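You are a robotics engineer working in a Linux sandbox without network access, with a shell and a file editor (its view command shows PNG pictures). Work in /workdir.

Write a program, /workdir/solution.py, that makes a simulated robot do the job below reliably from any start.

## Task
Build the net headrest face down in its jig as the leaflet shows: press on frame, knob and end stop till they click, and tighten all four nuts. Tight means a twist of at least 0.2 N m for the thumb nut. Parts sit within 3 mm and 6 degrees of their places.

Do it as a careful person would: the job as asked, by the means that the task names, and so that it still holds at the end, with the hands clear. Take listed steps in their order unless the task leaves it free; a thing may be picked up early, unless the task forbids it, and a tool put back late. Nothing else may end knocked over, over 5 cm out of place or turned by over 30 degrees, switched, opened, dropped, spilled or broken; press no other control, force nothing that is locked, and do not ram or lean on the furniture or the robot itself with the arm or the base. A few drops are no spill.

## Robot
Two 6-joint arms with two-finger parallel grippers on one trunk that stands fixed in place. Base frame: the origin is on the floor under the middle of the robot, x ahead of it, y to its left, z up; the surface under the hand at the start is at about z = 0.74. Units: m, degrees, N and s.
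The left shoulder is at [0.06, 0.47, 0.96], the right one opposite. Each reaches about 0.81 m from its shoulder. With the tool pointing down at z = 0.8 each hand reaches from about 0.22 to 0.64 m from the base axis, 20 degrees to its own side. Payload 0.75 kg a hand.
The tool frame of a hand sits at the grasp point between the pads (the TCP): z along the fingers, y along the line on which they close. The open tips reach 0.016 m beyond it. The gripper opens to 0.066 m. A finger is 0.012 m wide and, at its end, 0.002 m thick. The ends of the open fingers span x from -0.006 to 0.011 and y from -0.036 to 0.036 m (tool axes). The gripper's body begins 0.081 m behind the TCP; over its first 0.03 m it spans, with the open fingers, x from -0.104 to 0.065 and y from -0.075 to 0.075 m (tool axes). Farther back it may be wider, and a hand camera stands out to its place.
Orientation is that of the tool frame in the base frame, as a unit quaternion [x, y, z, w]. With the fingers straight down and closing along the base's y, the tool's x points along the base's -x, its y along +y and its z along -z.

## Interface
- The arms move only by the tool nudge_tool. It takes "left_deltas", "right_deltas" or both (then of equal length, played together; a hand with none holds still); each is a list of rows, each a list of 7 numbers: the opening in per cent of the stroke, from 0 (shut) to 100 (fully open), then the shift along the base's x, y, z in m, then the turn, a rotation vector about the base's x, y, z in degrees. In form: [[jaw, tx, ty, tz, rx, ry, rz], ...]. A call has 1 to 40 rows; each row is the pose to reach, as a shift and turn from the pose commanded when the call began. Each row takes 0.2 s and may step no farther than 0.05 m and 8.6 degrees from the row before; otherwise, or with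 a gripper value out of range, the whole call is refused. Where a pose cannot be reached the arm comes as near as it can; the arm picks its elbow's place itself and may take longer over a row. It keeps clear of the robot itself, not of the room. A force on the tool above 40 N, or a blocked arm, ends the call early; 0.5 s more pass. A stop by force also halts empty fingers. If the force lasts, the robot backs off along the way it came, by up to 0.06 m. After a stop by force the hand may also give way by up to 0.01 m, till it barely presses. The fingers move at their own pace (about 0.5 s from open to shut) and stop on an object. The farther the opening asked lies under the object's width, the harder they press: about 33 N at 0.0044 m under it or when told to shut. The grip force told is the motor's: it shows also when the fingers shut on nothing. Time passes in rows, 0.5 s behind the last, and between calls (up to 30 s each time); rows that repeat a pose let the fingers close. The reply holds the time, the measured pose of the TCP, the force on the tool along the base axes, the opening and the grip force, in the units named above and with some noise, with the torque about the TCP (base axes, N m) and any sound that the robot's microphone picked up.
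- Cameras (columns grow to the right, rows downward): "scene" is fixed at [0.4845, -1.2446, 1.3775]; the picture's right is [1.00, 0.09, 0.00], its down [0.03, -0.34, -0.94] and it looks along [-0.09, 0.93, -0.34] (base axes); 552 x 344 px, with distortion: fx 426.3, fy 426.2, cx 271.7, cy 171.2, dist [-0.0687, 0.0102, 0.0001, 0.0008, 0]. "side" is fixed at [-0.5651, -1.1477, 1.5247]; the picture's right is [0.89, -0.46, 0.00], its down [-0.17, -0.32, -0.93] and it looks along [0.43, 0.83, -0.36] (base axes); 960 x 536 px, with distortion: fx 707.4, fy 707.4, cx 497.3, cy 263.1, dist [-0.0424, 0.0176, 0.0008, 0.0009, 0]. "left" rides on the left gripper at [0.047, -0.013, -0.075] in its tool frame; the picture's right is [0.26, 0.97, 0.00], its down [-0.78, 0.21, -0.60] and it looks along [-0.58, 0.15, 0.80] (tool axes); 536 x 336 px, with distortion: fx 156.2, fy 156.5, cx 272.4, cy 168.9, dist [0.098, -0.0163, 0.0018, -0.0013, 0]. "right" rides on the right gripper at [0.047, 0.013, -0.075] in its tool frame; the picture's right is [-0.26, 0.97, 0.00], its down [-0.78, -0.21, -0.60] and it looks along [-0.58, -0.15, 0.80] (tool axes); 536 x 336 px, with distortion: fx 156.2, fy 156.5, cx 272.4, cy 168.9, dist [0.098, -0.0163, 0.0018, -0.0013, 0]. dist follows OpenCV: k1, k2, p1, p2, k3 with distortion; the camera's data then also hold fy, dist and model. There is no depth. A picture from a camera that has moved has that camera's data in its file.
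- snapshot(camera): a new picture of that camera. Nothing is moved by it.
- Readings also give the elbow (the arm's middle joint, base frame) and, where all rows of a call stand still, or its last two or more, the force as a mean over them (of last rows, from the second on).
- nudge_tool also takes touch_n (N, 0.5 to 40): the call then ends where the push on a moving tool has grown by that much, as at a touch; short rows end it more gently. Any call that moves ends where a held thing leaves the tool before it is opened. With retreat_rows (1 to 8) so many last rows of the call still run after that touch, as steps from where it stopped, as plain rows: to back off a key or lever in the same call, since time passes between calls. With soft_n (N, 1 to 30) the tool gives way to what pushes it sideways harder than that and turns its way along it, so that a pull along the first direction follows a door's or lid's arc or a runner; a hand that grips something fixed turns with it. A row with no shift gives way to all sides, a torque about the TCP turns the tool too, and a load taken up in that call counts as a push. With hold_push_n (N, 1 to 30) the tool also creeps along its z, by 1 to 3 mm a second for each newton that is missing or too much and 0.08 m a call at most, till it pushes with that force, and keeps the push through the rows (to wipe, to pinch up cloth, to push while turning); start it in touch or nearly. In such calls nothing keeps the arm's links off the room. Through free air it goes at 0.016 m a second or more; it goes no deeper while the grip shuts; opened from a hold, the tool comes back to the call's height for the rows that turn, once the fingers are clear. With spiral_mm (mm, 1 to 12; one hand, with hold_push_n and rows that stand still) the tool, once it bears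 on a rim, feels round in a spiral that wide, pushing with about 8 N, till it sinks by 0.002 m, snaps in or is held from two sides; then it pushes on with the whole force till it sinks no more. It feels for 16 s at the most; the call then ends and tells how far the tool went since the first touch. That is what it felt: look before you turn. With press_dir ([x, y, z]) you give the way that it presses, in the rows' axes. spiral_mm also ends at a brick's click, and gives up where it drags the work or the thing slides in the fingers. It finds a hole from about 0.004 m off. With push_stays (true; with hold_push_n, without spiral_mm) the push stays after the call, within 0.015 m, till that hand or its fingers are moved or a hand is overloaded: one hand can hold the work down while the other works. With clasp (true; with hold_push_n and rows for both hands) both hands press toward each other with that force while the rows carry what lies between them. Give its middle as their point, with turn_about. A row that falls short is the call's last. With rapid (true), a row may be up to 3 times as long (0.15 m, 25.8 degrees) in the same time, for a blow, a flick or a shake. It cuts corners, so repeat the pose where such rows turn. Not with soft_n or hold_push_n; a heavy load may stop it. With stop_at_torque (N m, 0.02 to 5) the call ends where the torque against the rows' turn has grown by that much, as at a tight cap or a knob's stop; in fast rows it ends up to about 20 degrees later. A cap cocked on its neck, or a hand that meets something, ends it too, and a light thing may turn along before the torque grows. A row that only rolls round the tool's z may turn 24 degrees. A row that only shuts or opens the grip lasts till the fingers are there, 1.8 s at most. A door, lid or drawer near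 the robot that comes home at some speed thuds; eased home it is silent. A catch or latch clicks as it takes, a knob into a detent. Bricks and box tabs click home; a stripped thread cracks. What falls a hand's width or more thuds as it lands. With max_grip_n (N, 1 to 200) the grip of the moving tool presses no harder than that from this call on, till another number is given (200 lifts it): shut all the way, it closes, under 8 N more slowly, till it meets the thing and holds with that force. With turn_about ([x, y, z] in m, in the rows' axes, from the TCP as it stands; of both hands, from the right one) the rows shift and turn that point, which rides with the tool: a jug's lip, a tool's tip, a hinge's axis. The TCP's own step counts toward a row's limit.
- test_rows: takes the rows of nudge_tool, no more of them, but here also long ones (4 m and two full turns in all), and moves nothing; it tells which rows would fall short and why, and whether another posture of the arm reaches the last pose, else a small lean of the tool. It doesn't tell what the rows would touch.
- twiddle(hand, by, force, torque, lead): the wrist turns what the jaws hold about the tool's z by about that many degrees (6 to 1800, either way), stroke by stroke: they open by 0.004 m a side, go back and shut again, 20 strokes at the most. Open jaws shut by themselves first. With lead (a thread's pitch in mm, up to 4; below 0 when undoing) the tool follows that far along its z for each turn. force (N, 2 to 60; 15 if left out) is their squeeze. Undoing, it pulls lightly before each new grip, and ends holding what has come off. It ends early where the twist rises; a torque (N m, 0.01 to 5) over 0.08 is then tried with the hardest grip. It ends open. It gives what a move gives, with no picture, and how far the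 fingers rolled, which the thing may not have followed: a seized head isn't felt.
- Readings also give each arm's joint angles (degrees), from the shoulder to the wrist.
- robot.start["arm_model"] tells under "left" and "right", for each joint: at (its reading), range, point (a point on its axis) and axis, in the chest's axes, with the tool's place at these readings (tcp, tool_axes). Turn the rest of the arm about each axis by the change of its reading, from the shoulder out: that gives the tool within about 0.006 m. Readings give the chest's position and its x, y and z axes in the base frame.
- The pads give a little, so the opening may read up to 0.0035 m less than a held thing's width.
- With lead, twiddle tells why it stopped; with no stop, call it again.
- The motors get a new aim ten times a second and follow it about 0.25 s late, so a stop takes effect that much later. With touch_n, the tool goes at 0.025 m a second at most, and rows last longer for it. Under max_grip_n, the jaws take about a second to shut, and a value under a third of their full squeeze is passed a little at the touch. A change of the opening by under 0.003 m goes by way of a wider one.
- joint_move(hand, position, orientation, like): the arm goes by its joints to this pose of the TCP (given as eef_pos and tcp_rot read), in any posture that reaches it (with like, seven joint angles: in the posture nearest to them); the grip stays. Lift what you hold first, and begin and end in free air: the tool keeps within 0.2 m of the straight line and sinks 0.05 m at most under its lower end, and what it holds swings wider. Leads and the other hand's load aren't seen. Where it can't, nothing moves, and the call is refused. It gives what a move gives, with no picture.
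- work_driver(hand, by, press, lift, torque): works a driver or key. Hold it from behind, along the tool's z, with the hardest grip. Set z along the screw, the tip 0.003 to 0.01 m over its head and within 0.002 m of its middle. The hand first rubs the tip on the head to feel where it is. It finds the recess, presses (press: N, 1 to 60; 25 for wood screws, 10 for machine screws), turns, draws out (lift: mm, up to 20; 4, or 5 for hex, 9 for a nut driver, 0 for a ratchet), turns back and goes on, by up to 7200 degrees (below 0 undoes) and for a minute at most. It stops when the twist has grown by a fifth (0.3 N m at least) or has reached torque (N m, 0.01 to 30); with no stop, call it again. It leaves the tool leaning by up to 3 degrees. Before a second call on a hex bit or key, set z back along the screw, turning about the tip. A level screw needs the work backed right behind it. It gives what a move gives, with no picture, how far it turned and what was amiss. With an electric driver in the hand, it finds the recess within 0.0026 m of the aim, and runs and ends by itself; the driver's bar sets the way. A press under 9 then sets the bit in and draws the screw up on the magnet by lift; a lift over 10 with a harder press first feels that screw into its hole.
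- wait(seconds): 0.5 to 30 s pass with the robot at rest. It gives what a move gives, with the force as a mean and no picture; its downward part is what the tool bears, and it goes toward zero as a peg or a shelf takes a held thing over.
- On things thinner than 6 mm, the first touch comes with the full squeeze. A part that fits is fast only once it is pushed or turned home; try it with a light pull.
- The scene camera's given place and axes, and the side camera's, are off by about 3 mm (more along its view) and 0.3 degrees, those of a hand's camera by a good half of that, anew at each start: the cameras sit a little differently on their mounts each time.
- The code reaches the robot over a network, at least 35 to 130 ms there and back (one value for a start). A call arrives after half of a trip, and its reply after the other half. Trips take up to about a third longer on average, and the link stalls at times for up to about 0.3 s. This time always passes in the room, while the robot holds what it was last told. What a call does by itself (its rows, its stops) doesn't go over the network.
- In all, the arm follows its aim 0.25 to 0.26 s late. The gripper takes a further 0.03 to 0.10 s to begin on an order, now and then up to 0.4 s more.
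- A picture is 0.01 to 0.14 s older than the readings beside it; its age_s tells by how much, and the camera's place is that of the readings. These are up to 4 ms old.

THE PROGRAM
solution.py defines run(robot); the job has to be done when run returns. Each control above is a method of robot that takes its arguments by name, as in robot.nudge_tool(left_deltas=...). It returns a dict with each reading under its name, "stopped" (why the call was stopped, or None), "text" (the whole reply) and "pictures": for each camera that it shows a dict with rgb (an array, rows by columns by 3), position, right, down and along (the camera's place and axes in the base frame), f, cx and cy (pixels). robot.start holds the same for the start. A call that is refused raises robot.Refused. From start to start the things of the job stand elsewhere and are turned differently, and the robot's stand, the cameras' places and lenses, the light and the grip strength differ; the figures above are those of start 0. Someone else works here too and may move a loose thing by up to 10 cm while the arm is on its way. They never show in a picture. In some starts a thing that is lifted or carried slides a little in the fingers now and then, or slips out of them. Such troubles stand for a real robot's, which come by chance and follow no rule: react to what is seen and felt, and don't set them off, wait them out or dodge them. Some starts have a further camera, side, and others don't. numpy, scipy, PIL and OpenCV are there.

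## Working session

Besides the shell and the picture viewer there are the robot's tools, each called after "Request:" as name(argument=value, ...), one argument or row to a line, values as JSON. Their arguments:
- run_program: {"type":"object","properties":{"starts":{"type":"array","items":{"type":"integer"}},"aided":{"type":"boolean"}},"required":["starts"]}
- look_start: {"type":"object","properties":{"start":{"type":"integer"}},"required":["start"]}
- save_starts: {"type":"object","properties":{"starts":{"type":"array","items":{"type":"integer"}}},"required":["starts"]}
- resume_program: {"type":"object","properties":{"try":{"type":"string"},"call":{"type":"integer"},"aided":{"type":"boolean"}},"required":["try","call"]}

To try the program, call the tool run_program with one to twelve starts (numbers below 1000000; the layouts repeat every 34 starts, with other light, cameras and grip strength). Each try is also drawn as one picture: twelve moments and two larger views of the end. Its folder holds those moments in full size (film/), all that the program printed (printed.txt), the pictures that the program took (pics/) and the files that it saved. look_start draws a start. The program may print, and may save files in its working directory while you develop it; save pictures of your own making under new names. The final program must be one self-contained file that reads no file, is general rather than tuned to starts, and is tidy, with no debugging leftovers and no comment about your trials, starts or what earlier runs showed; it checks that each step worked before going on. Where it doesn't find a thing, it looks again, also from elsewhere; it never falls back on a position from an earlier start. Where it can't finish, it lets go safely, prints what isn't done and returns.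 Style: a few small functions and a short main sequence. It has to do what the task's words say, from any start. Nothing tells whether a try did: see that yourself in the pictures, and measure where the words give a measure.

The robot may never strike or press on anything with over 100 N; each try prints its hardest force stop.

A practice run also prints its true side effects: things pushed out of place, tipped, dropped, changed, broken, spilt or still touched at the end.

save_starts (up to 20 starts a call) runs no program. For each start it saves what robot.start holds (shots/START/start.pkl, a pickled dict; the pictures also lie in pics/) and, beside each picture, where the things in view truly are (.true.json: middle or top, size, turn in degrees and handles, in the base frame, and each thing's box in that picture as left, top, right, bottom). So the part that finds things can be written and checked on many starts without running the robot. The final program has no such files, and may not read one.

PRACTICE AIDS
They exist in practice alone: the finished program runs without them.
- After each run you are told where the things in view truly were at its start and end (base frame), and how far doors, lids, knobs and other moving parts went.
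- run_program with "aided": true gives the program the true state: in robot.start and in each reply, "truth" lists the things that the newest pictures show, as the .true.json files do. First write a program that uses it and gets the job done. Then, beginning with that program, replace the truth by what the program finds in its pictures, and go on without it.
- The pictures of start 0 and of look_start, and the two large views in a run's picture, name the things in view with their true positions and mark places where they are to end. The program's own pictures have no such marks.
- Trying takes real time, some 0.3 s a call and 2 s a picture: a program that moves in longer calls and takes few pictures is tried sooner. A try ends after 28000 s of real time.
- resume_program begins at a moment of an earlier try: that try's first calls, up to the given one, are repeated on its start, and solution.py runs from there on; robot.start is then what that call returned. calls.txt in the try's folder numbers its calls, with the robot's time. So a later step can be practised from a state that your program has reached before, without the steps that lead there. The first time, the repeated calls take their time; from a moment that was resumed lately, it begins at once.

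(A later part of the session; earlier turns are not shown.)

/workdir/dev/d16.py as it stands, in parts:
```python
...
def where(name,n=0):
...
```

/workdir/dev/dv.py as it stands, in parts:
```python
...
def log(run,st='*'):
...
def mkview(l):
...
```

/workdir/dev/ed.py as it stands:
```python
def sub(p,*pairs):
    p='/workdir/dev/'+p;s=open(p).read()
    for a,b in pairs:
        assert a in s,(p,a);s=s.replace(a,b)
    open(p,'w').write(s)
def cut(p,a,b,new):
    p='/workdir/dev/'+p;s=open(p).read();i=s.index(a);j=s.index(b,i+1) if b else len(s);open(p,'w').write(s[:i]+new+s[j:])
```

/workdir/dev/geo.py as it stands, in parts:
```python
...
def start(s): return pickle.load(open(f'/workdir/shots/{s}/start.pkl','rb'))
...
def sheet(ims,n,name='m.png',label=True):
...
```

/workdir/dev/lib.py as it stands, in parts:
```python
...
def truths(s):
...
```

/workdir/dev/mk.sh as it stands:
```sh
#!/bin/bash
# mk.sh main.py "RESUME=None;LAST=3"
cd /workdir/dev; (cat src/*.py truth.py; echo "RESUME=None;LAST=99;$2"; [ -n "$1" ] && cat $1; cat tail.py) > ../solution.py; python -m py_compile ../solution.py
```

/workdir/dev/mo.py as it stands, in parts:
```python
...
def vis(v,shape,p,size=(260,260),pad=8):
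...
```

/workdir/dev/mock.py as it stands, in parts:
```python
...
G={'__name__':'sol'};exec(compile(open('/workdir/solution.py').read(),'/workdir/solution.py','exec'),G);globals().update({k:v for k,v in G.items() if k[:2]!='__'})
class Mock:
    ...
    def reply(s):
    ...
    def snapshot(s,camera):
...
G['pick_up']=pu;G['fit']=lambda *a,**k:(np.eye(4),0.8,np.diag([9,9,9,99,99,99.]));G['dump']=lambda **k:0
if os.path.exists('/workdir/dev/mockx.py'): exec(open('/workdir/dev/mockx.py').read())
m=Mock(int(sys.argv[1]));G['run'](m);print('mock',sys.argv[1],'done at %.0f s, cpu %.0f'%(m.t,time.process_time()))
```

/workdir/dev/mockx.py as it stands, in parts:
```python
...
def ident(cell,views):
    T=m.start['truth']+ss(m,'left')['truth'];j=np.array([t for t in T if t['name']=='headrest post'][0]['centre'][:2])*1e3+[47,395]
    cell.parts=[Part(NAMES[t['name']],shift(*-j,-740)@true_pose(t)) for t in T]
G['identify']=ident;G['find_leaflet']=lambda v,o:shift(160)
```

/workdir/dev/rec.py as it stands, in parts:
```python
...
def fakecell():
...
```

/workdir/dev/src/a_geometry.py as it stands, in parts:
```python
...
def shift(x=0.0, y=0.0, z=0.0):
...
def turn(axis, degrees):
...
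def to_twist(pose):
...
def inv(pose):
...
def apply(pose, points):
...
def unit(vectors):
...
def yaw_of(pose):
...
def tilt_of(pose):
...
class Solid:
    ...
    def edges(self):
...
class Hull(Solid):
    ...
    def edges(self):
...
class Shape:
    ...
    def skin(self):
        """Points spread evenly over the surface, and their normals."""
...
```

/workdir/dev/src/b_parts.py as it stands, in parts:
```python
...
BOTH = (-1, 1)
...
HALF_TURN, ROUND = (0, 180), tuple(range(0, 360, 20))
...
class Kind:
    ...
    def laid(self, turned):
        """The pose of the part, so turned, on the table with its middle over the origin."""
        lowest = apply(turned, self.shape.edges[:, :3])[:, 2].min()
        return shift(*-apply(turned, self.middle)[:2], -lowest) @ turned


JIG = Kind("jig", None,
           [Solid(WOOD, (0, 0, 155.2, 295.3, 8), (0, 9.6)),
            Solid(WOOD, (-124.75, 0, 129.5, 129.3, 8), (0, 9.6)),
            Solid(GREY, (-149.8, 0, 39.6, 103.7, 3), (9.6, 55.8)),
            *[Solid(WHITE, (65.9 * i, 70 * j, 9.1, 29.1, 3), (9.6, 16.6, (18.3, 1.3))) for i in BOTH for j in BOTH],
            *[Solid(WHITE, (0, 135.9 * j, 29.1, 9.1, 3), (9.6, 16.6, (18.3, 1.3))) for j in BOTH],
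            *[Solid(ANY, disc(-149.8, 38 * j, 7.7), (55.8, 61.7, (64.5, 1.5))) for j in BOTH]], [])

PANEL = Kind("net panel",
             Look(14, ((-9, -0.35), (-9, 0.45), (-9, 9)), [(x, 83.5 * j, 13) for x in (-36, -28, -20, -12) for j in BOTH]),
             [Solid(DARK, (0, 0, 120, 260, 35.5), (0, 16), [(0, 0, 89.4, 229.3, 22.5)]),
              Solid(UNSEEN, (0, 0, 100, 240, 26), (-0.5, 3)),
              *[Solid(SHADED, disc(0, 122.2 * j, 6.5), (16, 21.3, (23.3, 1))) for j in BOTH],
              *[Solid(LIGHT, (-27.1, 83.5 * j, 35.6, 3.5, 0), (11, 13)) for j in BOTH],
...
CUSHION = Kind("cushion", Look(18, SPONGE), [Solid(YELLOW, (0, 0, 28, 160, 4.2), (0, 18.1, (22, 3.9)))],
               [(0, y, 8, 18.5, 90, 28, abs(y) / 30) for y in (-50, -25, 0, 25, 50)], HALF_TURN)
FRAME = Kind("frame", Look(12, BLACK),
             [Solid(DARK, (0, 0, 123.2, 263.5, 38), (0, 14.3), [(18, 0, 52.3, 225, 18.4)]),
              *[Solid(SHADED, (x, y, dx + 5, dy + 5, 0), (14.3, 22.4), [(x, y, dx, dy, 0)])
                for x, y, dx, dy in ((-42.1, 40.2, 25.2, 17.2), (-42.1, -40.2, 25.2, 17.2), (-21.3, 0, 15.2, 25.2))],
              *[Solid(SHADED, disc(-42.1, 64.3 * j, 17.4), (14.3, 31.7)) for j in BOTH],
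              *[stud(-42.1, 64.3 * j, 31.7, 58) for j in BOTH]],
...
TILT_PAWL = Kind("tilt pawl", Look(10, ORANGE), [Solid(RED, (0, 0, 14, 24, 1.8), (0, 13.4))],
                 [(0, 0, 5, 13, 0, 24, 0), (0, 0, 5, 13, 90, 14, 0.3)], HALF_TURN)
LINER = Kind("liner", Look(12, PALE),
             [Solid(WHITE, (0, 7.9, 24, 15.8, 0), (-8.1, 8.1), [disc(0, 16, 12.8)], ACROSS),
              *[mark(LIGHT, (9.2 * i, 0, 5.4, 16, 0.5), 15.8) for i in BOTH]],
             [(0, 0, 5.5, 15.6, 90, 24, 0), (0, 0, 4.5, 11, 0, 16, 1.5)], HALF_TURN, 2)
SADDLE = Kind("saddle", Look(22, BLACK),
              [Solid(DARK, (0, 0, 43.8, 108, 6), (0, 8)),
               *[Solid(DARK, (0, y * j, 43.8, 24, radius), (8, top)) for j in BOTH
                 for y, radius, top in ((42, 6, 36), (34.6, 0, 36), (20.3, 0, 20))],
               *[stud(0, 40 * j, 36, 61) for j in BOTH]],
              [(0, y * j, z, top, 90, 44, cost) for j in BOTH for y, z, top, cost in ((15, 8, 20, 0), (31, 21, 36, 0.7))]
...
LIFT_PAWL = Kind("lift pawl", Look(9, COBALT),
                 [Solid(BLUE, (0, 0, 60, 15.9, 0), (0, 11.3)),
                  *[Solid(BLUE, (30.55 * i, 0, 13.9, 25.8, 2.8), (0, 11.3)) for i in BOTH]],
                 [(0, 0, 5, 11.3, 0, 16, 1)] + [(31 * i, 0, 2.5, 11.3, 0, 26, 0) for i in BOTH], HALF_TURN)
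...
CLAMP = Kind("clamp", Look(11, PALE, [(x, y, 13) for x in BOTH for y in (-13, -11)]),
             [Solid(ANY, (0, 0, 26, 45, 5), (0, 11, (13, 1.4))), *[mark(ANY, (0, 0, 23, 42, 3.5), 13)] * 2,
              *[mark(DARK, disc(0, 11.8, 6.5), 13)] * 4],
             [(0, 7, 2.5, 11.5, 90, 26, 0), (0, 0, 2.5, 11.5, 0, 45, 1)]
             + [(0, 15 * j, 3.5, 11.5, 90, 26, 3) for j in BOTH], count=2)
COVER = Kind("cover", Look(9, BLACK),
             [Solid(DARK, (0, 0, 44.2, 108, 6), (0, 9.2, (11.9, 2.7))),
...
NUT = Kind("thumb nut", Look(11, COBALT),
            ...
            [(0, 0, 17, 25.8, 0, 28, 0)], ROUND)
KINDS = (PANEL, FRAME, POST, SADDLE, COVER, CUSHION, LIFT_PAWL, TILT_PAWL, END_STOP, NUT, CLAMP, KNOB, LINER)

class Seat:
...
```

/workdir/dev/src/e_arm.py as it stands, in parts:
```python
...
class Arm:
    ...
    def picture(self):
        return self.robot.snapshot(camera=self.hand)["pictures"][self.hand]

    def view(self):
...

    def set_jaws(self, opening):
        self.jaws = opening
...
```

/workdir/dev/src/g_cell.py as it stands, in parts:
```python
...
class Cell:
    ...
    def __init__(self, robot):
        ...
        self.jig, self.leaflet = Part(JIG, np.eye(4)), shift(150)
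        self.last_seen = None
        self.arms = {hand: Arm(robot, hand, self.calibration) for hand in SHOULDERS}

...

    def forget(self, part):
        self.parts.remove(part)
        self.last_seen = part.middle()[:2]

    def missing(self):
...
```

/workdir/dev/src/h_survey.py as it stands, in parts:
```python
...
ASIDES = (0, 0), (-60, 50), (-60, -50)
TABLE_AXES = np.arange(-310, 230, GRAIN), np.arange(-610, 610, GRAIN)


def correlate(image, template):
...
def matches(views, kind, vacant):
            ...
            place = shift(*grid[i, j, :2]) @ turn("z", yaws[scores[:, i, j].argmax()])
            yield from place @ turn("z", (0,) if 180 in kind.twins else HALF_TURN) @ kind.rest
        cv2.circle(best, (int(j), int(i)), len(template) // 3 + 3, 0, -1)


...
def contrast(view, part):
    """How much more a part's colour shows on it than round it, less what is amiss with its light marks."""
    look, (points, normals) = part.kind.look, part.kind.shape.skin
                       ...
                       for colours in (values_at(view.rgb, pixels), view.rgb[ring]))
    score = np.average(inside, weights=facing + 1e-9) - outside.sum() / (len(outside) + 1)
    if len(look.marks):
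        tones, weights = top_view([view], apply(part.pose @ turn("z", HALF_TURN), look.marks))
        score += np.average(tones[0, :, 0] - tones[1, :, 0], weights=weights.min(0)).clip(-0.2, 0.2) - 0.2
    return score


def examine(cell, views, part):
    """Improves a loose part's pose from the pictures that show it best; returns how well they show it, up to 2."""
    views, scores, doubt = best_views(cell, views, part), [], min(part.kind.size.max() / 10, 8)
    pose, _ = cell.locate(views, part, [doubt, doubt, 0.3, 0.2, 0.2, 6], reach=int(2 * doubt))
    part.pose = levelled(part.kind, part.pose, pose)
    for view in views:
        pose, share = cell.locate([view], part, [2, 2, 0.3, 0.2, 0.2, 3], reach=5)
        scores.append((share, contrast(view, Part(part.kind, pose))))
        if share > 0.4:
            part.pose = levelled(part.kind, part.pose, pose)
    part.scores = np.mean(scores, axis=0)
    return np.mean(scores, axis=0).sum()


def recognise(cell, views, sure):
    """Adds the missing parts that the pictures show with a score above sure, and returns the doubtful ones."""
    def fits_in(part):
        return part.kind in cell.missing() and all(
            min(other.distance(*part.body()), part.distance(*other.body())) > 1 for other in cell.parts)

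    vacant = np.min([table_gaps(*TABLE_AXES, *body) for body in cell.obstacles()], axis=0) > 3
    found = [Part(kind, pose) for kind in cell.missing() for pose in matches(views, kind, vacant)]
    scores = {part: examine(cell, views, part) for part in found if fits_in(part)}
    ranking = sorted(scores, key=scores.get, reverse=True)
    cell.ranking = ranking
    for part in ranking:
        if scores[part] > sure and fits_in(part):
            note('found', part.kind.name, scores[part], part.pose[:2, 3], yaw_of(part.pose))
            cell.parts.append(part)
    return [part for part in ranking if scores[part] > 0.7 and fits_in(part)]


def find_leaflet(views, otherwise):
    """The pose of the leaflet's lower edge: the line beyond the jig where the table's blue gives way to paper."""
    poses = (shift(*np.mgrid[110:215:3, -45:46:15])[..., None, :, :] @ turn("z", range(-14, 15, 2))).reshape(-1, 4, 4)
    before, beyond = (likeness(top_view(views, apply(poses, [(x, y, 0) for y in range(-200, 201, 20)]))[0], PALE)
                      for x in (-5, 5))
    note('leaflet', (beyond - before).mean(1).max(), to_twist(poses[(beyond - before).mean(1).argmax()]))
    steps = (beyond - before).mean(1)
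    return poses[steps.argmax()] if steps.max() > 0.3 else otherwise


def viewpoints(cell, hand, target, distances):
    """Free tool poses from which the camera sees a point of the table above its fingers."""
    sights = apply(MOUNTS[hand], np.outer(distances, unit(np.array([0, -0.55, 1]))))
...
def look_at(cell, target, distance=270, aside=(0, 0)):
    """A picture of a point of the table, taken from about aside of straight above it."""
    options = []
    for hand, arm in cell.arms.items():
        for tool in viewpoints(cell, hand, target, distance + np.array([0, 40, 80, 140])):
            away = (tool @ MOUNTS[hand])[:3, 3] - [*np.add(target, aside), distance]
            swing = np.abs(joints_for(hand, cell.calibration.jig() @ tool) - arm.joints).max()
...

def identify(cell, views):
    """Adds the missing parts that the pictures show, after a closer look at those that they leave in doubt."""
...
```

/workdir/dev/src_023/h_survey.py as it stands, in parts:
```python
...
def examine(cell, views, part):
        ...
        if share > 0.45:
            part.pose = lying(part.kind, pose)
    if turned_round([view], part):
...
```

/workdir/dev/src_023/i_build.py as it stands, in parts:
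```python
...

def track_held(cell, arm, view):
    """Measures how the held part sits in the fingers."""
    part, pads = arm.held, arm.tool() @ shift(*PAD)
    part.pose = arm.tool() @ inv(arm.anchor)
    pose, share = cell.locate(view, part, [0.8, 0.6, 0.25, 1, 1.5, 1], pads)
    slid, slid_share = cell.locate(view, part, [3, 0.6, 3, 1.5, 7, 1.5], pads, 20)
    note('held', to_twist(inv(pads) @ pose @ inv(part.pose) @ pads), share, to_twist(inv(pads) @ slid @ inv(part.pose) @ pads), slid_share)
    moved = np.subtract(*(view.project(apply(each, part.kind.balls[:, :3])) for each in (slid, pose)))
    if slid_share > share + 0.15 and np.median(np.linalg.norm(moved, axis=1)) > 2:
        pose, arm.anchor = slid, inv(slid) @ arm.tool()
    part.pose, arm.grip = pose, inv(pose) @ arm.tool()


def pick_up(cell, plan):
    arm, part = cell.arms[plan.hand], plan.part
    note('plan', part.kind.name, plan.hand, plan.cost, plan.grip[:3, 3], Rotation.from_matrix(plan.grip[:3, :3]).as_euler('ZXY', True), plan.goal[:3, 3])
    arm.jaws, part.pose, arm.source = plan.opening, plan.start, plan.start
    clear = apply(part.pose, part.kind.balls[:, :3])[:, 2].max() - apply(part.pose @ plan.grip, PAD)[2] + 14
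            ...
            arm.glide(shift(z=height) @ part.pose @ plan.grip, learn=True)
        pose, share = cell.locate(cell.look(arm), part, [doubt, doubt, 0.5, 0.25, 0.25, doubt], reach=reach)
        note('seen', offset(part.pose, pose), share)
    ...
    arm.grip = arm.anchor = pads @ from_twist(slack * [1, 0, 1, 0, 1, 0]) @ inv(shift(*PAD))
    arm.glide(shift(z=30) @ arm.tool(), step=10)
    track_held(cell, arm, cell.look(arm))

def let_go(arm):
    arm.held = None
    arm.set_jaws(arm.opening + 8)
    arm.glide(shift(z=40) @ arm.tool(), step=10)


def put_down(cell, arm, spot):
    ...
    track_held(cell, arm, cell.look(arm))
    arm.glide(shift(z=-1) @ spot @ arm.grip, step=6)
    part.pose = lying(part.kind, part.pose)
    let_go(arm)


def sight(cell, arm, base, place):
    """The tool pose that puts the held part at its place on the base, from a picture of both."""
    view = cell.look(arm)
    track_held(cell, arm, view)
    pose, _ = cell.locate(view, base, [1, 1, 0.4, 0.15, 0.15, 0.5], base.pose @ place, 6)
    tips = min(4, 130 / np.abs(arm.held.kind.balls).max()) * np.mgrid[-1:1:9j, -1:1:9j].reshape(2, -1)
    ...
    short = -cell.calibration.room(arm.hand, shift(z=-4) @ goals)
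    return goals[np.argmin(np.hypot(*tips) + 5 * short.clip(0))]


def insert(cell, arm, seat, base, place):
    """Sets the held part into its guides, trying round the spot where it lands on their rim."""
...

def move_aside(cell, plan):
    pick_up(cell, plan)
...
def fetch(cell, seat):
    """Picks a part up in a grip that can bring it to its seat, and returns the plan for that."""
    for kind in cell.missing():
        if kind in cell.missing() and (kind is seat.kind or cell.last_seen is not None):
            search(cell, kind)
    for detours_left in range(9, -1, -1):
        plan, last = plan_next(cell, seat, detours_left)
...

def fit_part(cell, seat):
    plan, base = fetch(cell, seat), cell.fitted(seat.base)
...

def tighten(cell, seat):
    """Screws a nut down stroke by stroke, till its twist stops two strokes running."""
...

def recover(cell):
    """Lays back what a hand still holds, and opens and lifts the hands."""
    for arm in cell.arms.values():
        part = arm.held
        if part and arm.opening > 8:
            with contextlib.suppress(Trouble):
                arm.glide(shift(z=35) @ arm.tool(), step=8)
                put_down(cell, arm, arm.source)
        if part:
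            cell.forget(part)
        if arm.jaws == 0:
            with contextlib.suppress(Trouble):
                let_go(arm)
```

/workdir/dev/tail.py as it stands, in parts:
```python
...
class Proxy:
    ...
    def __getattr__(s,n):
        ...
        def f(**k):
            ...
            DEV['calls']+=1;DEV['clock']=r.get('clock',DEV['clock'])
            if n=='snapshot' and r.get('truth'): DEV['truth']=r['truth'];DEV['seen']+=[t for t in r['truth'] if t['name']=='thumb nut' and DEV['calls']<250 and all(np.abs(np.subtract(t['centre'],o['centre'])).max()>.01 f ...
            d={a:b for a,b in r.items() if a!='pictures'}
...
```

```bash
cd /workdir/dev; cat > q.py <<'E'
from ed import *
sub('src/h_survey.py',('''turn("z", (0,) if 180 in kind.twins else HALF_TURN) @ kind.rest''','''turn("z", (0,) if kind.twins == ROUND else (0, 180 / len(kind.twins))) @ kind.rest'''))
cut('src/h_survey.py','def examine','def find_leaflet','''def examine(cell, views, part):
    """Improves a flat part's pose from the pictures that show it best; returns how well they show it, up to 2."""
    views, scores, doubt = best_views(cell, views, part), [], min(part.kind.size.max() / 10, 8)
    pose, _ = cell.locate(views, part, [doubt, doubt, 0.3, 0.2, 0.2, 6], reach=int(2 * doubt))
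    part.pose = levelled(part.kind, part.pose, pose)
    for view in views:
        pose, share = cell.locate([view], part, [2, 2, 0.3, 0.2, 0.2, 3], reach=5)
        scores.append(share + contrast(view, Part(part.kind, pose)) + ends_right(view, Part(part.kind, pose)))
        if share > 0.4:
            part.pose = levelled(part.kind, part.pose, pose)
    return np.mean(scores)


def recognise(cell, views, sure):
    """Adds the missing parts that the pictures show lying flat with a score above sure; returns the doubtful ones."""
    def fits_in(part):
        return part.kind in cell.missing() and all(
            min(other.distance(*part.body()), part.distance(*other.body())) > -1 for other in cell.parts)

    vacant = np.min([table_gaps(*TABLE_AXES, *body) for body in cell.obstacles()], axis=0) > 3
    found = [Part(kind, pose) for kind in cell.missing() for pose in matches(views, kind, vacant)]
    scores = {part: examine(cell, views, part) for part in found}
    ranking = sorted(scores, key=scores.get, reverse=True)
    for part in ranking:
        if scores[part] > sure and fits_in(part) and part.kind not in cell.dropped:
            note('found', part.kind.name, scores[part], part.pose[:2, 3], yaw_of(part.pose))
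            cell.parts.append(part)
    return [part for part in ranking if scores[part] > 0.6 and part.kind in cell.missing()]


def evidence(cell, view, kind):
    """For each pixel, how far its colour speaks for a part of this kind, from -0.5 to 0.5."""
    like = likeness(tones_of(view.rgb / view.table_colour), kind.look.tones).astype(np.float32)
    known = [apply(pose, piece[:, :3]) for shape, pose in [*cell.bodies(), (LEAFLET, cell.leaflet)]
             for piece in shape.pieces if len(piece)]
    alike = [region for region in map(view.region, [*known, OFF_TABLE]) if like[region].sum() > 0.2 * region.sum()]
    for region in alike:
        like[region] = like[region].clip(0, 0.48)
    like[view.free == 0] = 0.35
    return cv2.GaussianBlur(like, (5, 5), 1) - 0.5


def support_gaps(cell, kind, poses):
    """How far a part in each pose would float above the things under it, or be sunk into them."""
    corners = kind.shape.edges[::1 + len(kind.shape.edges) // 120, :3]
    return np.abs(clearance(poses, np.pad([*corners, *kind.shape.skin[0][:80]], ((0, 0), (0, 1))), cell.bodies(), 30))


def tumble(cell, views, kind, place, radius):
    """Poses near a place, any way up, in which a part best covers its colour in the pictures; the best come first."""
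    def shown(points):
        return [values_at(image, view.project(points)) for view, image in zip(views, images)]

    def rate(poses):
        points, normals = (skin[:90] for skin in kind.shape.skin)
        points, normals = apply(poses, points - kind.middle), normals @ poses[:, :3, :3].swapaxes(1, 2)
        facing = [(unit(view.pose[:3, 3] - points) * normals).sum(2).clip(0) for view in views]
        covered = np.mean(np.multiply(facing, shown(points)) * (normals[..., 2] + 0.3).clip(0), axis=(0, 2))
        return 8 * covered - 0.02 * support_gaps(cell, kind, poses @ shift(*-kind.middle))

    images, random = [evidence(cell, view, kind) for view in views], np.random.default_rng(0)
    spots = random.uniform((-radius, -radius, 0), (radius, radius, 130), (60000, 3)) + [*place[:2], 0]
    likely = np.mean(shown(spots[:, None] + random.normal(size=(8, 3)) * np.median(kind.size) / 6), axis=(0, 2))
    poses = shift(*spots[np.argsort(-likely)[:200]].T)
    poses[:, :3, :3] = Rotation.random(len(poses), random).as_matrix()
    scores = rate(poses)
    for step in np.geomspace(1, 0.08, 90):
        moves = shift(*random.normal(size=(3, len(poses))) * 5 * step)
        moves[:, :3, :3] = Rotation.from_rotvec(random.normal(size=(len(poses), 3)) * 0.5 * step).as_matrix()
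        tried = rate(poses @ moves)
        poses, scores = np.where((tried > scores)[:, None, None], poses @ moves, poses), np.maximum(tried, scores)
    return poses[np.argsort(-scores)] @ shift(*-kind.middle)


def settle(cell, views, kind, pose):
    """The part that the pictures show near a pose, and how well they show it, up to 2."""
    part = Part(kind, pose)
    for doubt, reach in ((2.5, 8), (1.0, 4)):
        part.pose, share = cell.locate(views, part, np.repeat([doubt, doubt * 20 / kind.size.max() ** 0.5], 3), reach=reach)
    colour = np.mean([contrast(view, part) for view in views])
    return part, share + colour - 0.04 * (support_gaps(cell, kind, part.pose) - 1.5).clip(0)


def find_fallen(cell, views, lost, radius):
    """The part, and its score, that the pictures best show within radius of a lost one."""
    kind, poses = lost.kind, [lost.pose]
    for pose in tumble(cell, views, kind, lost.middle(), radius):
        if len(poses) < 14 and np.abs(apply(np.array(poses) - pose, kind.balls[:, :3])).max((1, 2)).min() > 8:
            poses.append(pose)
    best, _ = max((settle(cell, views, kind, pose) for pose in poses), key=lambda found: found[1])
    found = [settle(cell, views, kind, best.pose @ flip) for flip in kind.lookalikes()]
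    note('fallen', kind.name, *[f"{tilt_of(p.pose):.0f}:{s:.2f}" for p, s in found], best.middle())
    return max(found, key=lambda found: found[1])


''')
sub('src/h_survey.py',('''    """How much more a part's colour shows on it than round it, less what is amiss with its light marks."""''','''    """How much more a part's colour shows on it than round it."""'''),
('''    score = np.average(inside, weights=facing + 1e-9) - outside.sum() / (len(outside) + 1)
    if len(look.marks):
        tones, weights = top_view([view], apply(part.pose @ turn("z", HALF_TURN), look.marks))
        score += np.average(tones[0, :, 0] - tones[1, :, 0], weights=weights.min(0)).clip(-0.2, 0.2) - 0.2
    return score
''','''    return np.average(inside, weights=facing + 1e-9) - outside.sum() / (len(outside) + 1)


def ends_right(view, part):
    """Zero where the light marks that tell a part's ends apart show at the right end, and less where they don't."""
    if not len(part.kind.look.marks):
        return 0
    tones, weights = top_view([view], apply(part.pose @ turn("z", HALF_TURN), part.kind.look.marks))
    return np.average(tones[0, :, 0] - tones[1, :, 0], weights=weights.min(0)).clip(-0.2, 0.2) - 0.2
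'''),
('''np.arange(-610, 610, GRAIN)
''','''np.arange(-610, 610, GRAIN)
OFF_TABLE = level_grid(np.array([-2000, -305]), np.arange(-900, 901, 50)).reshape(-1, 3)
'''),
('''a point of the table above its fingers''','''a point above its fingers'''),
('''    """A picture of a point of the table, taken from about aside of straight above it."""
    options = []
''','''    """A picture of a point, taken from about aside of straight above it."""
    options, target = [], np.r_[target, 0][:3]
'''),("- [*np.add(target, aside), distance]","- target - [*aside, distance]"),("np.array([0, 40, 80, 140])","np.array([0, 25, 50, 90, 140, 220])"))
cut('src/h_survey.py','def identify',None,'''def look_round(cell, place, distance):
    """Pictures of a place from three sides."""
    return [look_at(cell, place, distance, distance * aside) for aside in np.array([(-0.2, -0.7), (-0.7, 0), (-0.1, 0.7)])]


def scrutinise(cell, lost):
    """Looks round a lost part's place, and then closely at what shows there, for a part that may lie any way up."""
    kind = lost.kind
    part, score = find_fallen(cell, look_round(cell, lost.middle() * [1, 1, 0.3], 240), lost, 160)
    if score > 0.6:
        views = look_round(cell, part.middle(), 115 + kind.size.max() / 3)
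        part, score = find_fallen(cell, views, part, 30)
    if score > 1.0:
        flat = Part(kind, levelled(kind, kind.rest, part.pose))
        if np.abs(apply(flat.pose - part.pose, kind.balls[:, :3])).max() < 3.5:
            part = flat
            examine(cell, views, part)
        note('found fallen', kind.name, score, part.middle(), tilt_of(part.pose))
        cell.parts.append(part)


def identify(cell, views):
    """Adds the missing parts that the pictures show, after a closer look at those that they leave in doubt."""
    recognise(cell, views, 1.35)
    tried = []
    for part in recognise(cell, views, 1.35):
        alike = [other for other in tried if other.kind is part.kind]
        if part.kind in cell.missing() and len(alike) <= part.kind.count and all(
                np.linalg.norm(other.middle() - part.middle()) > 20 for other in alike):
            tried.append(part)
            if part.kind in cell.dropped:
                scrutinise(cell, part)
            else:
                distance = 150 + part.kind.size.max() / 2
                recognise(cell, [look_at(cell, part.middle(), distance, (0, 30 * j)) for j in BOTH], 1.2)


def find_missing(cell):
    """Looks for lost parts where they were last seen, then for all missing ones over the whole table."""
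    while cell.lost:
        lost = cell.lost.pop()
        if lost.kind in cell.missing() and lost.kind not in cell.dropped:
            identify(cell, [look_at(cell, lost.middle() + [0, 60 * j, 0]) for j in BOTH])
        if lost.kind in cell.missing():
            scrutinise(cell, lost)
    for aside in ASIDES:
        if cell.missing():
            identify(cell, survey(cell, aside))
        cell.dropped = cell.missing()
    if cell.missing():
        raise Trouble(f"the {cell.missing()[0].name} isn't to be seen")


''')
sub('src/g_cell.py',("        self.last_seen = None\n","        self.lost, self.dropped = [], []\n"),('''    def forget(self, part):
        self.parts.remove(part)
        self.last_seen = part.middle()[:2]
''','''    def forget(self, part, dropped=False):
        """Notes that a part has to be looked for; one that was dropped may lie any way up."""
        self.parts.remove(part)
        self.lost.append(part)
        self.dropped += [part.kind] * dropped
'''))
sub('src/b_parts.py',('''-lowest) @ turned
''','''-lowest) @ turned

    def lookalikes(self):
        """The quarter and half turns round its middle after which the part fills much the same room, twins aside."""
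        turns = {}
        for angles in itertools.product(range(0, 360, 90), repeat=3):
            turned = np.rint(turn("x", angles[0]) @ turn("y", angles[1]) @ turn("z", angles[2]))
            heading = turned[:3, 0] if len(self.twins) == 1 else np.abs(turned[:3, 0]) * (self.twins != ROUND)
            if np.allclose(np.abs(turned[:3, :3]) @ self.size, self.size, rtol=0.2):
                turns.setdefault((*turned[:3, 2], *heading), shift(*self.middle) @ turned @ shift(*-self.middle))
        return list(turns.values())
'''),('''KINDS = (PANEL''','''SNAPPING = FRAME, END_STOP, KNOB
KINDS = (PANEL'''))
sub('src/e_arm.py',('''        return self.robot.snapshot(camera=self.hand)["pictures"][self.hand]
''','''        reply = self.robot.snapshot(camera=self.hand)
        self.clicks += "snap" in reply["text"].partition("heard")[2]
        return reply["pictures"][self.hand]
'''))
cut('src/i_build.py','def track_held','def pick_up','''def track_held(cell, arm, view):
    """Measures how the held part sits in the fingers, in which it may have slid down or swung."""
    part, pads = arm.held, arm.tool() @ shift(*PAD)
    part.pose, downward = arm.tool() @ inv(arm.anchor), np.r_[pads[2, :3] * [1, 0, 1], 0, 0, 0]
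    sliding = np.diag(np.square([2, 0.6, 2, 1.5, 9, 1.5])) + 16 * np.outer(downward, downward)
    pose, share = cell.locate([view], part, [0.8, 0.6, 0.25, 1, 1.5, 1], pads)
    slid, slid_share = cell.locate([view], part, sliding, pads, 20)
    note('held', to_twist(inv(pads) @ pose @ inv(part.pose) @ pads), share, to_twist(inv(pads) @ slid @ inv(part.pose) @ pads), slid_share)
    moved = np.subtract(*(view.project(apply(each, part.kind.balls[:, :3])) for each in (slid, pose)))
    if slid_share > share + 0.15 and np.median(np.linalg.norm(moved, axis=1)) > 2:
        pose, arm.anchor = slid, inv(slid) @ arm.tool()
    part.pose, arm.grip = pose, inv(pose) @ arm.tool()


''')
sub('src/i_build.py',("arm.jaws, part.pose, arm.source = plan.opening, plan.start, plan.start","arm.jaws, part.pose = plan.opening, plan.start"),
("cell.locate(cell.look(arm), part, [doubt","cell.locate([cell.look(arm)], part, [doubt"),("lying(part.kind, pose)","levelled(part.kind, part.pose, pose)"),
("cell.locate(view, base,","cell.locate([view], base,"),
("    arm.glide(shift(z=30) @ arm.tool(), step=10)\n","    arm.lift(30)\n"),
("    arm.set_jaws(arm.opening + 8)\n    arm.glide(shift(z=40) @ arm.tool(), step=10)\n","    arm.set_jaws(arm.opening + 8)\n    arm.lift(40)\n"),
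("    arm.glide(shift(z=40) @ arm.tool(), step=10)\n","    arm.lift(40)\n"),
("""    arm.glide(shift(z=-1) @ spot @ arm.grip, step=6)
    part.pose = lying(part.kind, part.pose)
""","""    arm.glide(*shift(z=[10, -1]) @ spot @ arm.grip, step=6, short=9)
    part.pose = levelled(part.kind, spot, part.pose)
"""),
("""    return goals[np.argmin(np.hypot(*tips) + 5 * short.clip(0))]
""","""    goal = goals[np.argmin(np.hypot(*tips) + 5 * short.clip(0))]
    if clearance(shift(z=seat.sunk) @ goal, gripper_balls(arm.opening), cell.bodies(arm.held)) < -3:
        raise Trouble(f"the {seat.kind.name} has slid too far in the fingers")
    return goal
"""),("""def sight(cell, arm, base, place):
    \"\"\"The tool pose that puts the held part at its place on the base, from a picture of both.\"\"\"
    view = cell.look(arm)
""","""def sight(cell, arm, seat, place):
    \"\"\"The tool pose that puts the held part at its place on its base, from a picture of both.\"\"\"
    view, base = cell.look(arm), cell.fitted(seat.base)
"""))
sub('src/e_arm.py',('''    def set_jaws(''','''    def lift(self, height):
        self.glide(shift(z=height) @ self.tool(), step=10, short=90)

    def set_jaws('''))
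cut('src/i_build.py','def insert','def move_aside','''def push_home(cell, arm, seat, place, goal):
    """Pushes a part down its guides, harder each time, and tells whether it clicked or came to the bottom."""
    for extra in (0, 4, 10, 18)[:4 if seat.kind is FRAME else 3 if seat.kind in SNAPPING else 2]:
        arm.glide(shift(*offset(goal, arm.tool())[:2], (seat.sunk or -4) - extra) @ goal, step=4, short=9)
        landed = offset(sight(cell, arm, seat, place) @ inv(arm.grip), arm.held.pose)
        note('down', landed, seat.sunk, arm.clicks)
        if arm.clicks if seat.kind in SNAPPING else landed[2] < seat.sunk + 2.3:
            return True
    return False


def insert(cell, arm, seat, place):
    """Sets the held part into its guides, trying round the spot where it lands on their rim."""
    hover = seat.entry + 3 + 0.02 * np.abs(seat.kind.balls).max()
    cell.travel(arm, shift(z=hover + 25) @ cell.fitted(seat.base).pose @ place @ arm.grip)
    arm.glide(shift(z=hover + 8) @ sight(cell, arm, seat, place), step=8, learn=True)
    goal = sight(cell, arm, seat, place)
    for attempt in range(16):
        aim = shift(*apply(turn("z", 137.5 * attempt), (0.45 * np.sqrt(attempt) * (attempt % 4 > 0), 0, 0)))
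        arm.glide(*shift(z=[hover + 6, hover]) @ aim @ goal, step=7, learn=True)
        goal = sight(cell, arm, seat, place)
        arm.glide(shift(z=seat.entry - 7) @ aim @ goal, step=3)
        landed = offset(goal @ inv(arm.grip), arm.held.pose)
        note('in', aim[:2, 3], landed, seat.entry)
        if arm.clicks or landed[2] < seat.entry - 2.5 + 0.1 * attempt and push_home(cell, arm, seat, place, goal):
            return
    raise Trouble(f"the {seat.kind.name} doesn't go into its place")


''')
cut('src/i_build.py','    for kind in cell.missing():','    for detours_left','')
cut('src/i_build.py','def fit_part','def tighten','''def confirm_seated(cell, views, part, seat):
    """Notes a part as fitted, and says so, if the pictures show it level and right down in its seat."""
    part.pose = due = cell.fitted(seat.base).pose @ seat.pose @ shift(z=5.7 * (part.kind is NUT))
    pose, share = cell.locate(views, part, [0.8, 0.8, 2.5, 3, 3, 1.5])
    error = offset(due @ shift(*part.kind.middle), pose @ shift(*part.kind.middle))
    note('rest', error, share)
    if share > 0.4 and error[2] < 2.8 and np.hypot(*error[:2]) < 3 and np.abs(error[3:]).max() < 5:
        part.seat, (pose, _) = seat, cell.locate(views, part, [1, 1, 0.01, 0.01, 0.01, 1])
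    part.pose = pose
    return part.seat is seat


def fit_part(cell, seat):
    find_missing(cell)
    plan = fetch(cell, seat)
    arm, part = cell.arms[plan.hand], plan.part
    arm.clicks = 0
    try:
        insert(cell, arm, seat, seat.pose @ inv(seat.place()) @ plan.goal)
    except Trouble:
        if not arm.clicks:
            raise
    let_go(arm)
    if arm.clicks:
        part.seat = seat
    if not (confirm_seated(cell, [cell.look(arm)], part, seat)
            or confirm_seated(cell, look_round(cell, part.middle(), 130 + part.kind.size.max() / 3), part, seat)):
        cell.forget(part, dropped=True)
        raise Trouble(f"the {part.kind.name} doesn't sit right")


''')
cut('src/i_build.py','def recover',None,'''def recover(cell):
    """Lays down what a hand still holds, and opens and lifts the hands."""
    for arm in cell.arms.values():
        for _ in range(3):
            with contextlib.suppress(Trouble):
                if arm.held and arm.opening > 5:
                    arm.lift(35)
                    put_down(cell, arm, plan_laying(cell, arm))
        if arm.held:
            cell.forget(arm.held, dropped=True)
        if arm.jaws == 0:
            with contextlib.suppress(Trouble):
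                let_go(arm)


''')
E
python q.py; python - <<'E'
from dv import *
for r,s,c in ((23,58,423),(23,58,287),(23,42,379),(23,36,130)):
  L=log(r,s)
  for l in L:
    if l['kind'] in('nudge_tool','joint_move') and c-1<=l['call']<=c: print(s,l['call'],l['kind'],l['r']['right_width'],l['r']['right_grasp_force'],[x for x in l['r']['text'].split('\n') if 'heard' in x])
print([l['r']['text'] for l in L if l['kind']=='snapshot'][5][:300])
for k in KINDS: print(k.name,len(k.lookalikes()),len(k.shape.skin[0]),end='; ')
E
```

```text
58 422 nudge_tool 0.0 23.2 []
58 423 joint_move 0.0 23.6 []
58 286 nudge_tool 0.0 22.3 []
58 287 joint_move 0.0 22.8 []
42 378 nudge_tool 0.0 18.1 []
42 379 joint_move 0.0 17.9 []
36 129 nudge_tool 0.0 26.0 []
36 130 joint_move 0.0 26.3 []
taken
net panel 4 1805; frame 4 593; post 4 475; saddle 2 1262; cover 2 3150; cushion 2 2497; lift pawl 2 3560; tilt pawl 4 4992; end stop 2 3506; thumb nut 2 2986; clamp 4 3640; knob 6 2125; liner 4 4656; 
```

```bash
cd /workdir/dev; cat > q.py <<'E'
from ed import *
sub('src/e_arm.py',('''        reply = self.robot.snapshot(camera=self.hand)
        self.clicks += "snap" in reply["text"].partition("heard")[2]
        return reply["pictures"][self.hand]
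''','''        return self.robot.snapshot(camera=self.hand)["pictures"][self.hand]
'''))
E
python q.py; cat > q.py <<'E'
from rec import *
from mo import vis
L=log(23,58);V=[mkview(l) for l in L if l['kind']=='view' and 424<=l['call']<=445]
c=fakecell()
for s in SEATS[:11]: p=Part(s.kind,s.place());p.seat=s;c.parts.append(p)
t=Part(COVER,shift(-104,7,97));print([(v.l['call'],v.pose[:3,3].round()) for v in V])
V=[v for v in V if v.shows(v.project(t.middle()[None]))[0]];V=sorted(V,key=lambda v:np.linalg.norm(v.pose[:3,3]-t.middle()))[:3]
t0=time.time();p,sc=find_fallen(c,V,Part(COVER,shift(-140,0,150)),160);print(p.middle(),tilt_of(p.pose),sc,time.time()-t0,NOTES)
sheet([vis(v,COVER.shape,p.pose,(400,300),40) for v in V]+[cv2.resize(cv2.cvtColor((evidence(c,v,COVER)*255+128).clip(0,255).astype('u1'),8),(400,250)) for v in V],3)
E
python q.py
```

```text
[(424, array([-140.,   19.,  255.])), (428, array([-141.,  -84.,  268.])), (430, array([-150.,   34.,  275.])), (432, array([-190.,  -86.,  264.])), (434, array([-181., -268.,  268.])), (436, array([-195., -467.,  268.])), (438, array([  26., -461.,  267.])), (440, array([  53., -264.,  268.])), (442, array([  64., -133.,  254.])), (444, array([-201.,   47.,  272.]))]
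[-107.26   25.87  107.3 ] 126.69982056757591 0.48203528652619887 13.05573582649231 [('fallen', 'cover', '53:0.44', '127:0.48', array([-107.98,   27.11,  107.61]))]
```

View /workdir/dev/m.png

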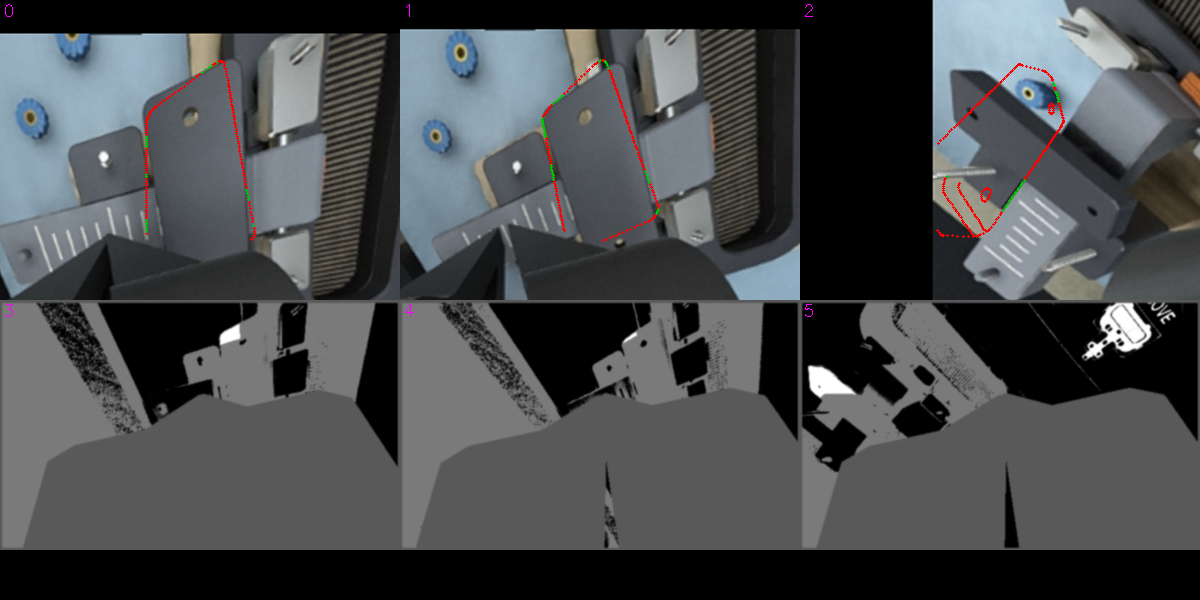

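```bash
cd /workdir/dev; cat > main5.py <<'E'
STEPS=[(fit_part,s) for s in SEATS[:16]]+[(tighten,s) for s in SEATS[12:16] if TIGHT]+[(fit_part,s) for s in SEATS[16:]]
def true_part(cell,views,lost):
    k=lost.kind;T=[t for t in DEV['truth_seen'] if NAMES.get(t['name']) is k]
    cen=lambda t:np.array(t['centre'])*1e3-[*cell.true_jig,740]
    T=[t for t in T if all(np.linalg.norm(cen(t)-p.middle())>14 for p in cell.parts if p.kind is k)]
    if not T: return None,None
    t=T[-1];H=[]
    for b in range(0,360,15) if 4<t['tilt']<176 else (0,):
        R=turn('x',t['tilt'])@turn('z',b)
        for a in ([t['yaw']+90+180*(k is CLAMP)-yaw_of(R)] if abs(R[2,1])<.97 else range(0,360,20)):
            H.append(shift(*cen(t))@turn('z',a)@R@shift(*-k.middle))
    F=[cell.locate(views,Part(k,h),[2.5,2.5,.7,2,2,3]) for h in H];pose,sh=max(F,key=lambda f:f[1])
    note('true part',k.name,cen(t),t['tilt'],sh,tilt_of(pose));return Part(k,pose),t
def scrutinise_aided(cell,lost,far=True):
    k=lost.kind;DEV['truth_seen']=[];p=lost;A=[]
    if far:
        A=look_round(cell, lost.middle() * [1, 1, 0.3], 240);p,t=true_part(cell,A,lost)
        if not p: return
    V=look_round(cell,p.middle(),115+k.size.max()/3);p,t=true_part(cell,V,lost)
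    if not p: return
    dump(kind='case',name=k.name,far=[(v.call,v.pose) for v in A],near=[(v.call,v.pose) for v in V],lost=lost.pose,pose=p.pose,t=t,parts=[(q.kind.name,q.pose,bool(q.seat)) for q in cell.parts],leaflet=cell.leaflet,values=cell.calibration.values)
    if t['tilt']<2 and t['foot_top_z'][0]<.742: p.pose=levelled(k,k.rest,p.pose)
    cell.parts.append(p)
_insert=insert;RNG=np.random.default_rng()
def insert(cell,arm,seat,place):
    if DEV['mode']=='drop' and seat not in DEV.setdefault('dropped',[]) and RNG.random()<.75:
        DEV['dropped'].append(seat)
        path=plan_path(cell,arm,cell.calibration.joints(arm.hand,shift(z=seat.entry+30)@cell.fitted(seat.base).pose@place@arm.grip).clip(LOWEST,HIGHEST))
        n=max(1,int((len(path)-1)*RNG.uniform(.35,1)));arm.follow(path[:n]);arm.jaws=arm.opening+12;arm.follow(path[n:n+1]);arm.set_jaws(0)
        raise Trouble('practice drop of '+seat.kind.name)
    DEV.setdefault('dropped',[]).append(seat)
    return _insert(cell,arm,seat,place)
def flips(cell):
    find_missing(cell)
    for k in (END_STOP,NUT,TILT_PAWL,CLAMP,LIFT_PAWL,LINER,KNOB,COVER,CUSHION,SADDLE):
      try:
        part=cell.loose(k)[0]
        for rests in ([k.laid(s) for s in sorted(SIDES,key=lambda s:abs(s[2,:3]@k.size))[:2]],[k.laid(turn('x',180))])[:1 if k is SADDLE else 2]:
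            O=[]
            for rest in rests:
                spots,costs=free_spots(cell,part,rest)
                for hand in SHOULDERS:
                    remote=2*costs+((np.linalg.norm((cell.calibration.jig()@spots-SHOULDERS[hand])[:,:2,3],axis=1)-390)/70)**2
                    O+=[Plan(cell,hand,part,part.pose,spots[i]) for i in np.argsort(remote)[:6]]
            pl=cheapest(O);note('FLIP',k.name,pl.cost,show=True)
            if np.isinf(pl.cost): break
            move_aside(cell,pl);cell.parts.remove(part);scrutinise_aided(cell,part,False);find_missing(cell);part=cell.parts[-1]
        for n in range(4):
            if part.fallen():
                pl=plan_righting(cell,part);note('RIGHT',k.name,tilt_of(part.pose),pl and pl.cost,show=True)
                if not pl: break
                move_aside(cell,pl);cell.parts.remove(part);scrutinise_aided(cell,part,False);find_missing(cell);part=cell.parts[-1]
      except Trouble as e:
        note('TROUBLE',e,show=True);recover(cell);find_missing(cell)
def run(robot):
    global scrutinise
    st=int(os.getcwd().split('start')[-1].split('mock')[-1].split('_')[0]);DEV['mode']=MODES.get(st,'plain')
    if DEV['mode']!='plain' and AIDED: scrutinise=scrutinise_aided
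    cell=Cell(robot);find_jig(cell)
    cell.true_jig=np.array([t for t in robot.start['truth'] if t['name']=='headrest post'][0]['centre'][:2])*1e3+[47,395]
    cell.true_jig=np.round((cell.true_jig-[478,75])/50)*50+[478,75]
    for arm in cell.arms.values(): calibrate(cell,arm)
    dump(kind='survey',truth=robot.start['truth'])
    if DEV['mode']=='flip': return flips(cell)
    for step in range(min(LAST,len(STEPS))):
        checkpoint(cell,step);job,seat=STEPS[step]
        for k in range(5):
            try: job(cell,seat);break
            except Trouble as e:
                note('TROUBLE',str(e)[:100],show='practice' not in str(e));tell_truth(cell,seat.kind);checkpoint(cell,step)
                recover(cell)
                if k==4 or 'to be seen' in str(e) or 'no hand' in str(e): return
        tell_truth(cell,seat.kind)
    for a in cell.arms.values(): cell.park(a)
    note('ALL DONE',show=True)
E
cat > q.py <<'E'
from ed import *
sub('tail.py',("DEV['truth']=r['truth'];","DEV['truth']=r['truth'];DEV['truth_seen']=DEV.get('truth_seen',[])[-200:]+r['truth'];"))
sub('mockx.py',("""    cell.parts=[Part(NAMES[t['name']],shift(*-j,-740)@true_pose(t)) for t in T]""","""    cell.parts=[Part(NAMES[t['name']],shift(*-j,-740)@true_pose(t)) for t in T if t['name'] in NAMES]"""))
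open('mockx.py','a').write('''
_ph=G['push_home']
def ph(cell,arm,seat,*a):
    arm.clicks+=seat.kind in SNAPPING;return _ph(cell,arm,seat,*a)
G['push_home']=ph
if 'true_part' in G: G['true_part']=lambda cell,V,lost:(lost,dict(tilt=tilt_of(lost.pose),foot_top_z=[.74]))
''')
E
python q.py; python - <<'E'
from lib import *
for s in range(34):
    t=[t for t in truths(s) if t['name']=='headrest post'][0];print(np.array(t['centre'][:2])*1e3+[47,395],end=' ')
E
./mk.sh main5.py "TIGHT=0;AIDED=1;MODES={50:'flip',49:'flip',16:'flip',45:'drop',39:'drop',44:'drop',46:'drop'}"; (timeout 500 python mock.py 16 > a.txt 2>&1 &  timeout 500 python mock.py 8 > b.txt 2>&1; wait); cat a.txt b.txt
```

```text
[530. -30.] [530. -30.] [630. -30.] [630. -30.] [580. 120.] [530.  20.] [480.  70.] [630. -30.] [580.  20.] [580.  70.] [580.  20.] [480.  70.] [530.  70.] [580.  20.] [580.  20.] [530. -30.] [480.  70.] [580.  20.] [580.  70.] [530.  20.] [580.  20.] [580.  20.] [580.  20.] [580.  20.] [480.  70.] [530. -30.] [480.  20.] [580. -80.] [530. -30.] [580.  20.] [580.  20.] [ 580. -180.] [580.  20.] [480.  20.] /workdir/solution.py:1686: UserWarning: Gimbal lock detected. Setting third angle to zero since it is not possible to uniquely determine all angles.
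  pick_up(cell, plan)
72 163s FLIP end stop 2.51
94 206s FLIP end stop inf
94 206s RIGHT end stop 90.00 3.03
116 252s FLIP thumb nut 2.20
138 295s FLIP thumb nut 2.59
161 346s RIGHT thumb nut 180.00 2.15
184 397s RIGHT thumb nut 90.00 0.00
207 446s RIGHT thumb nut 90.00 3.74
229 486s FLIP tilt pawl inf
229 486s FLIP clamp 4.65
250 526s FLIP clamp 3.02
273 580s RIGHT clamp 180.00 3.37
294 619s RIGHT clamp 90.00 2.56
316 665s FLIP lift pawl inf
316 665s FLIP liner 2.17
341 730s FLIP liner 4.19
364 778s RIGHT liner 180.00 2.16
387 829s RIGHT liner 90.00 0.78
410 877s RIGHT liner 90.00 0.78
433 926s RIGHT liner 90.00 0.78
456 974s FLIP knob 1.11
480 1028s FLIP knob 1.49
501 1065s RIGHT knob 180.00 0.63
522 1099s RIGHT knob 90.00 0.00
543 1132s RIGHT knob 90.00 0.00
564 1169s RIGHT knob 90.00 0.00
585 1206s FLIP cover inf
585 1206s FLIP cushion inf
585 1206s FLIP saddle inf
mock 16 done at 1206 s, cpu 477
536 924s ALL DONE
mock 8 done at 924 s, cpu 65
```

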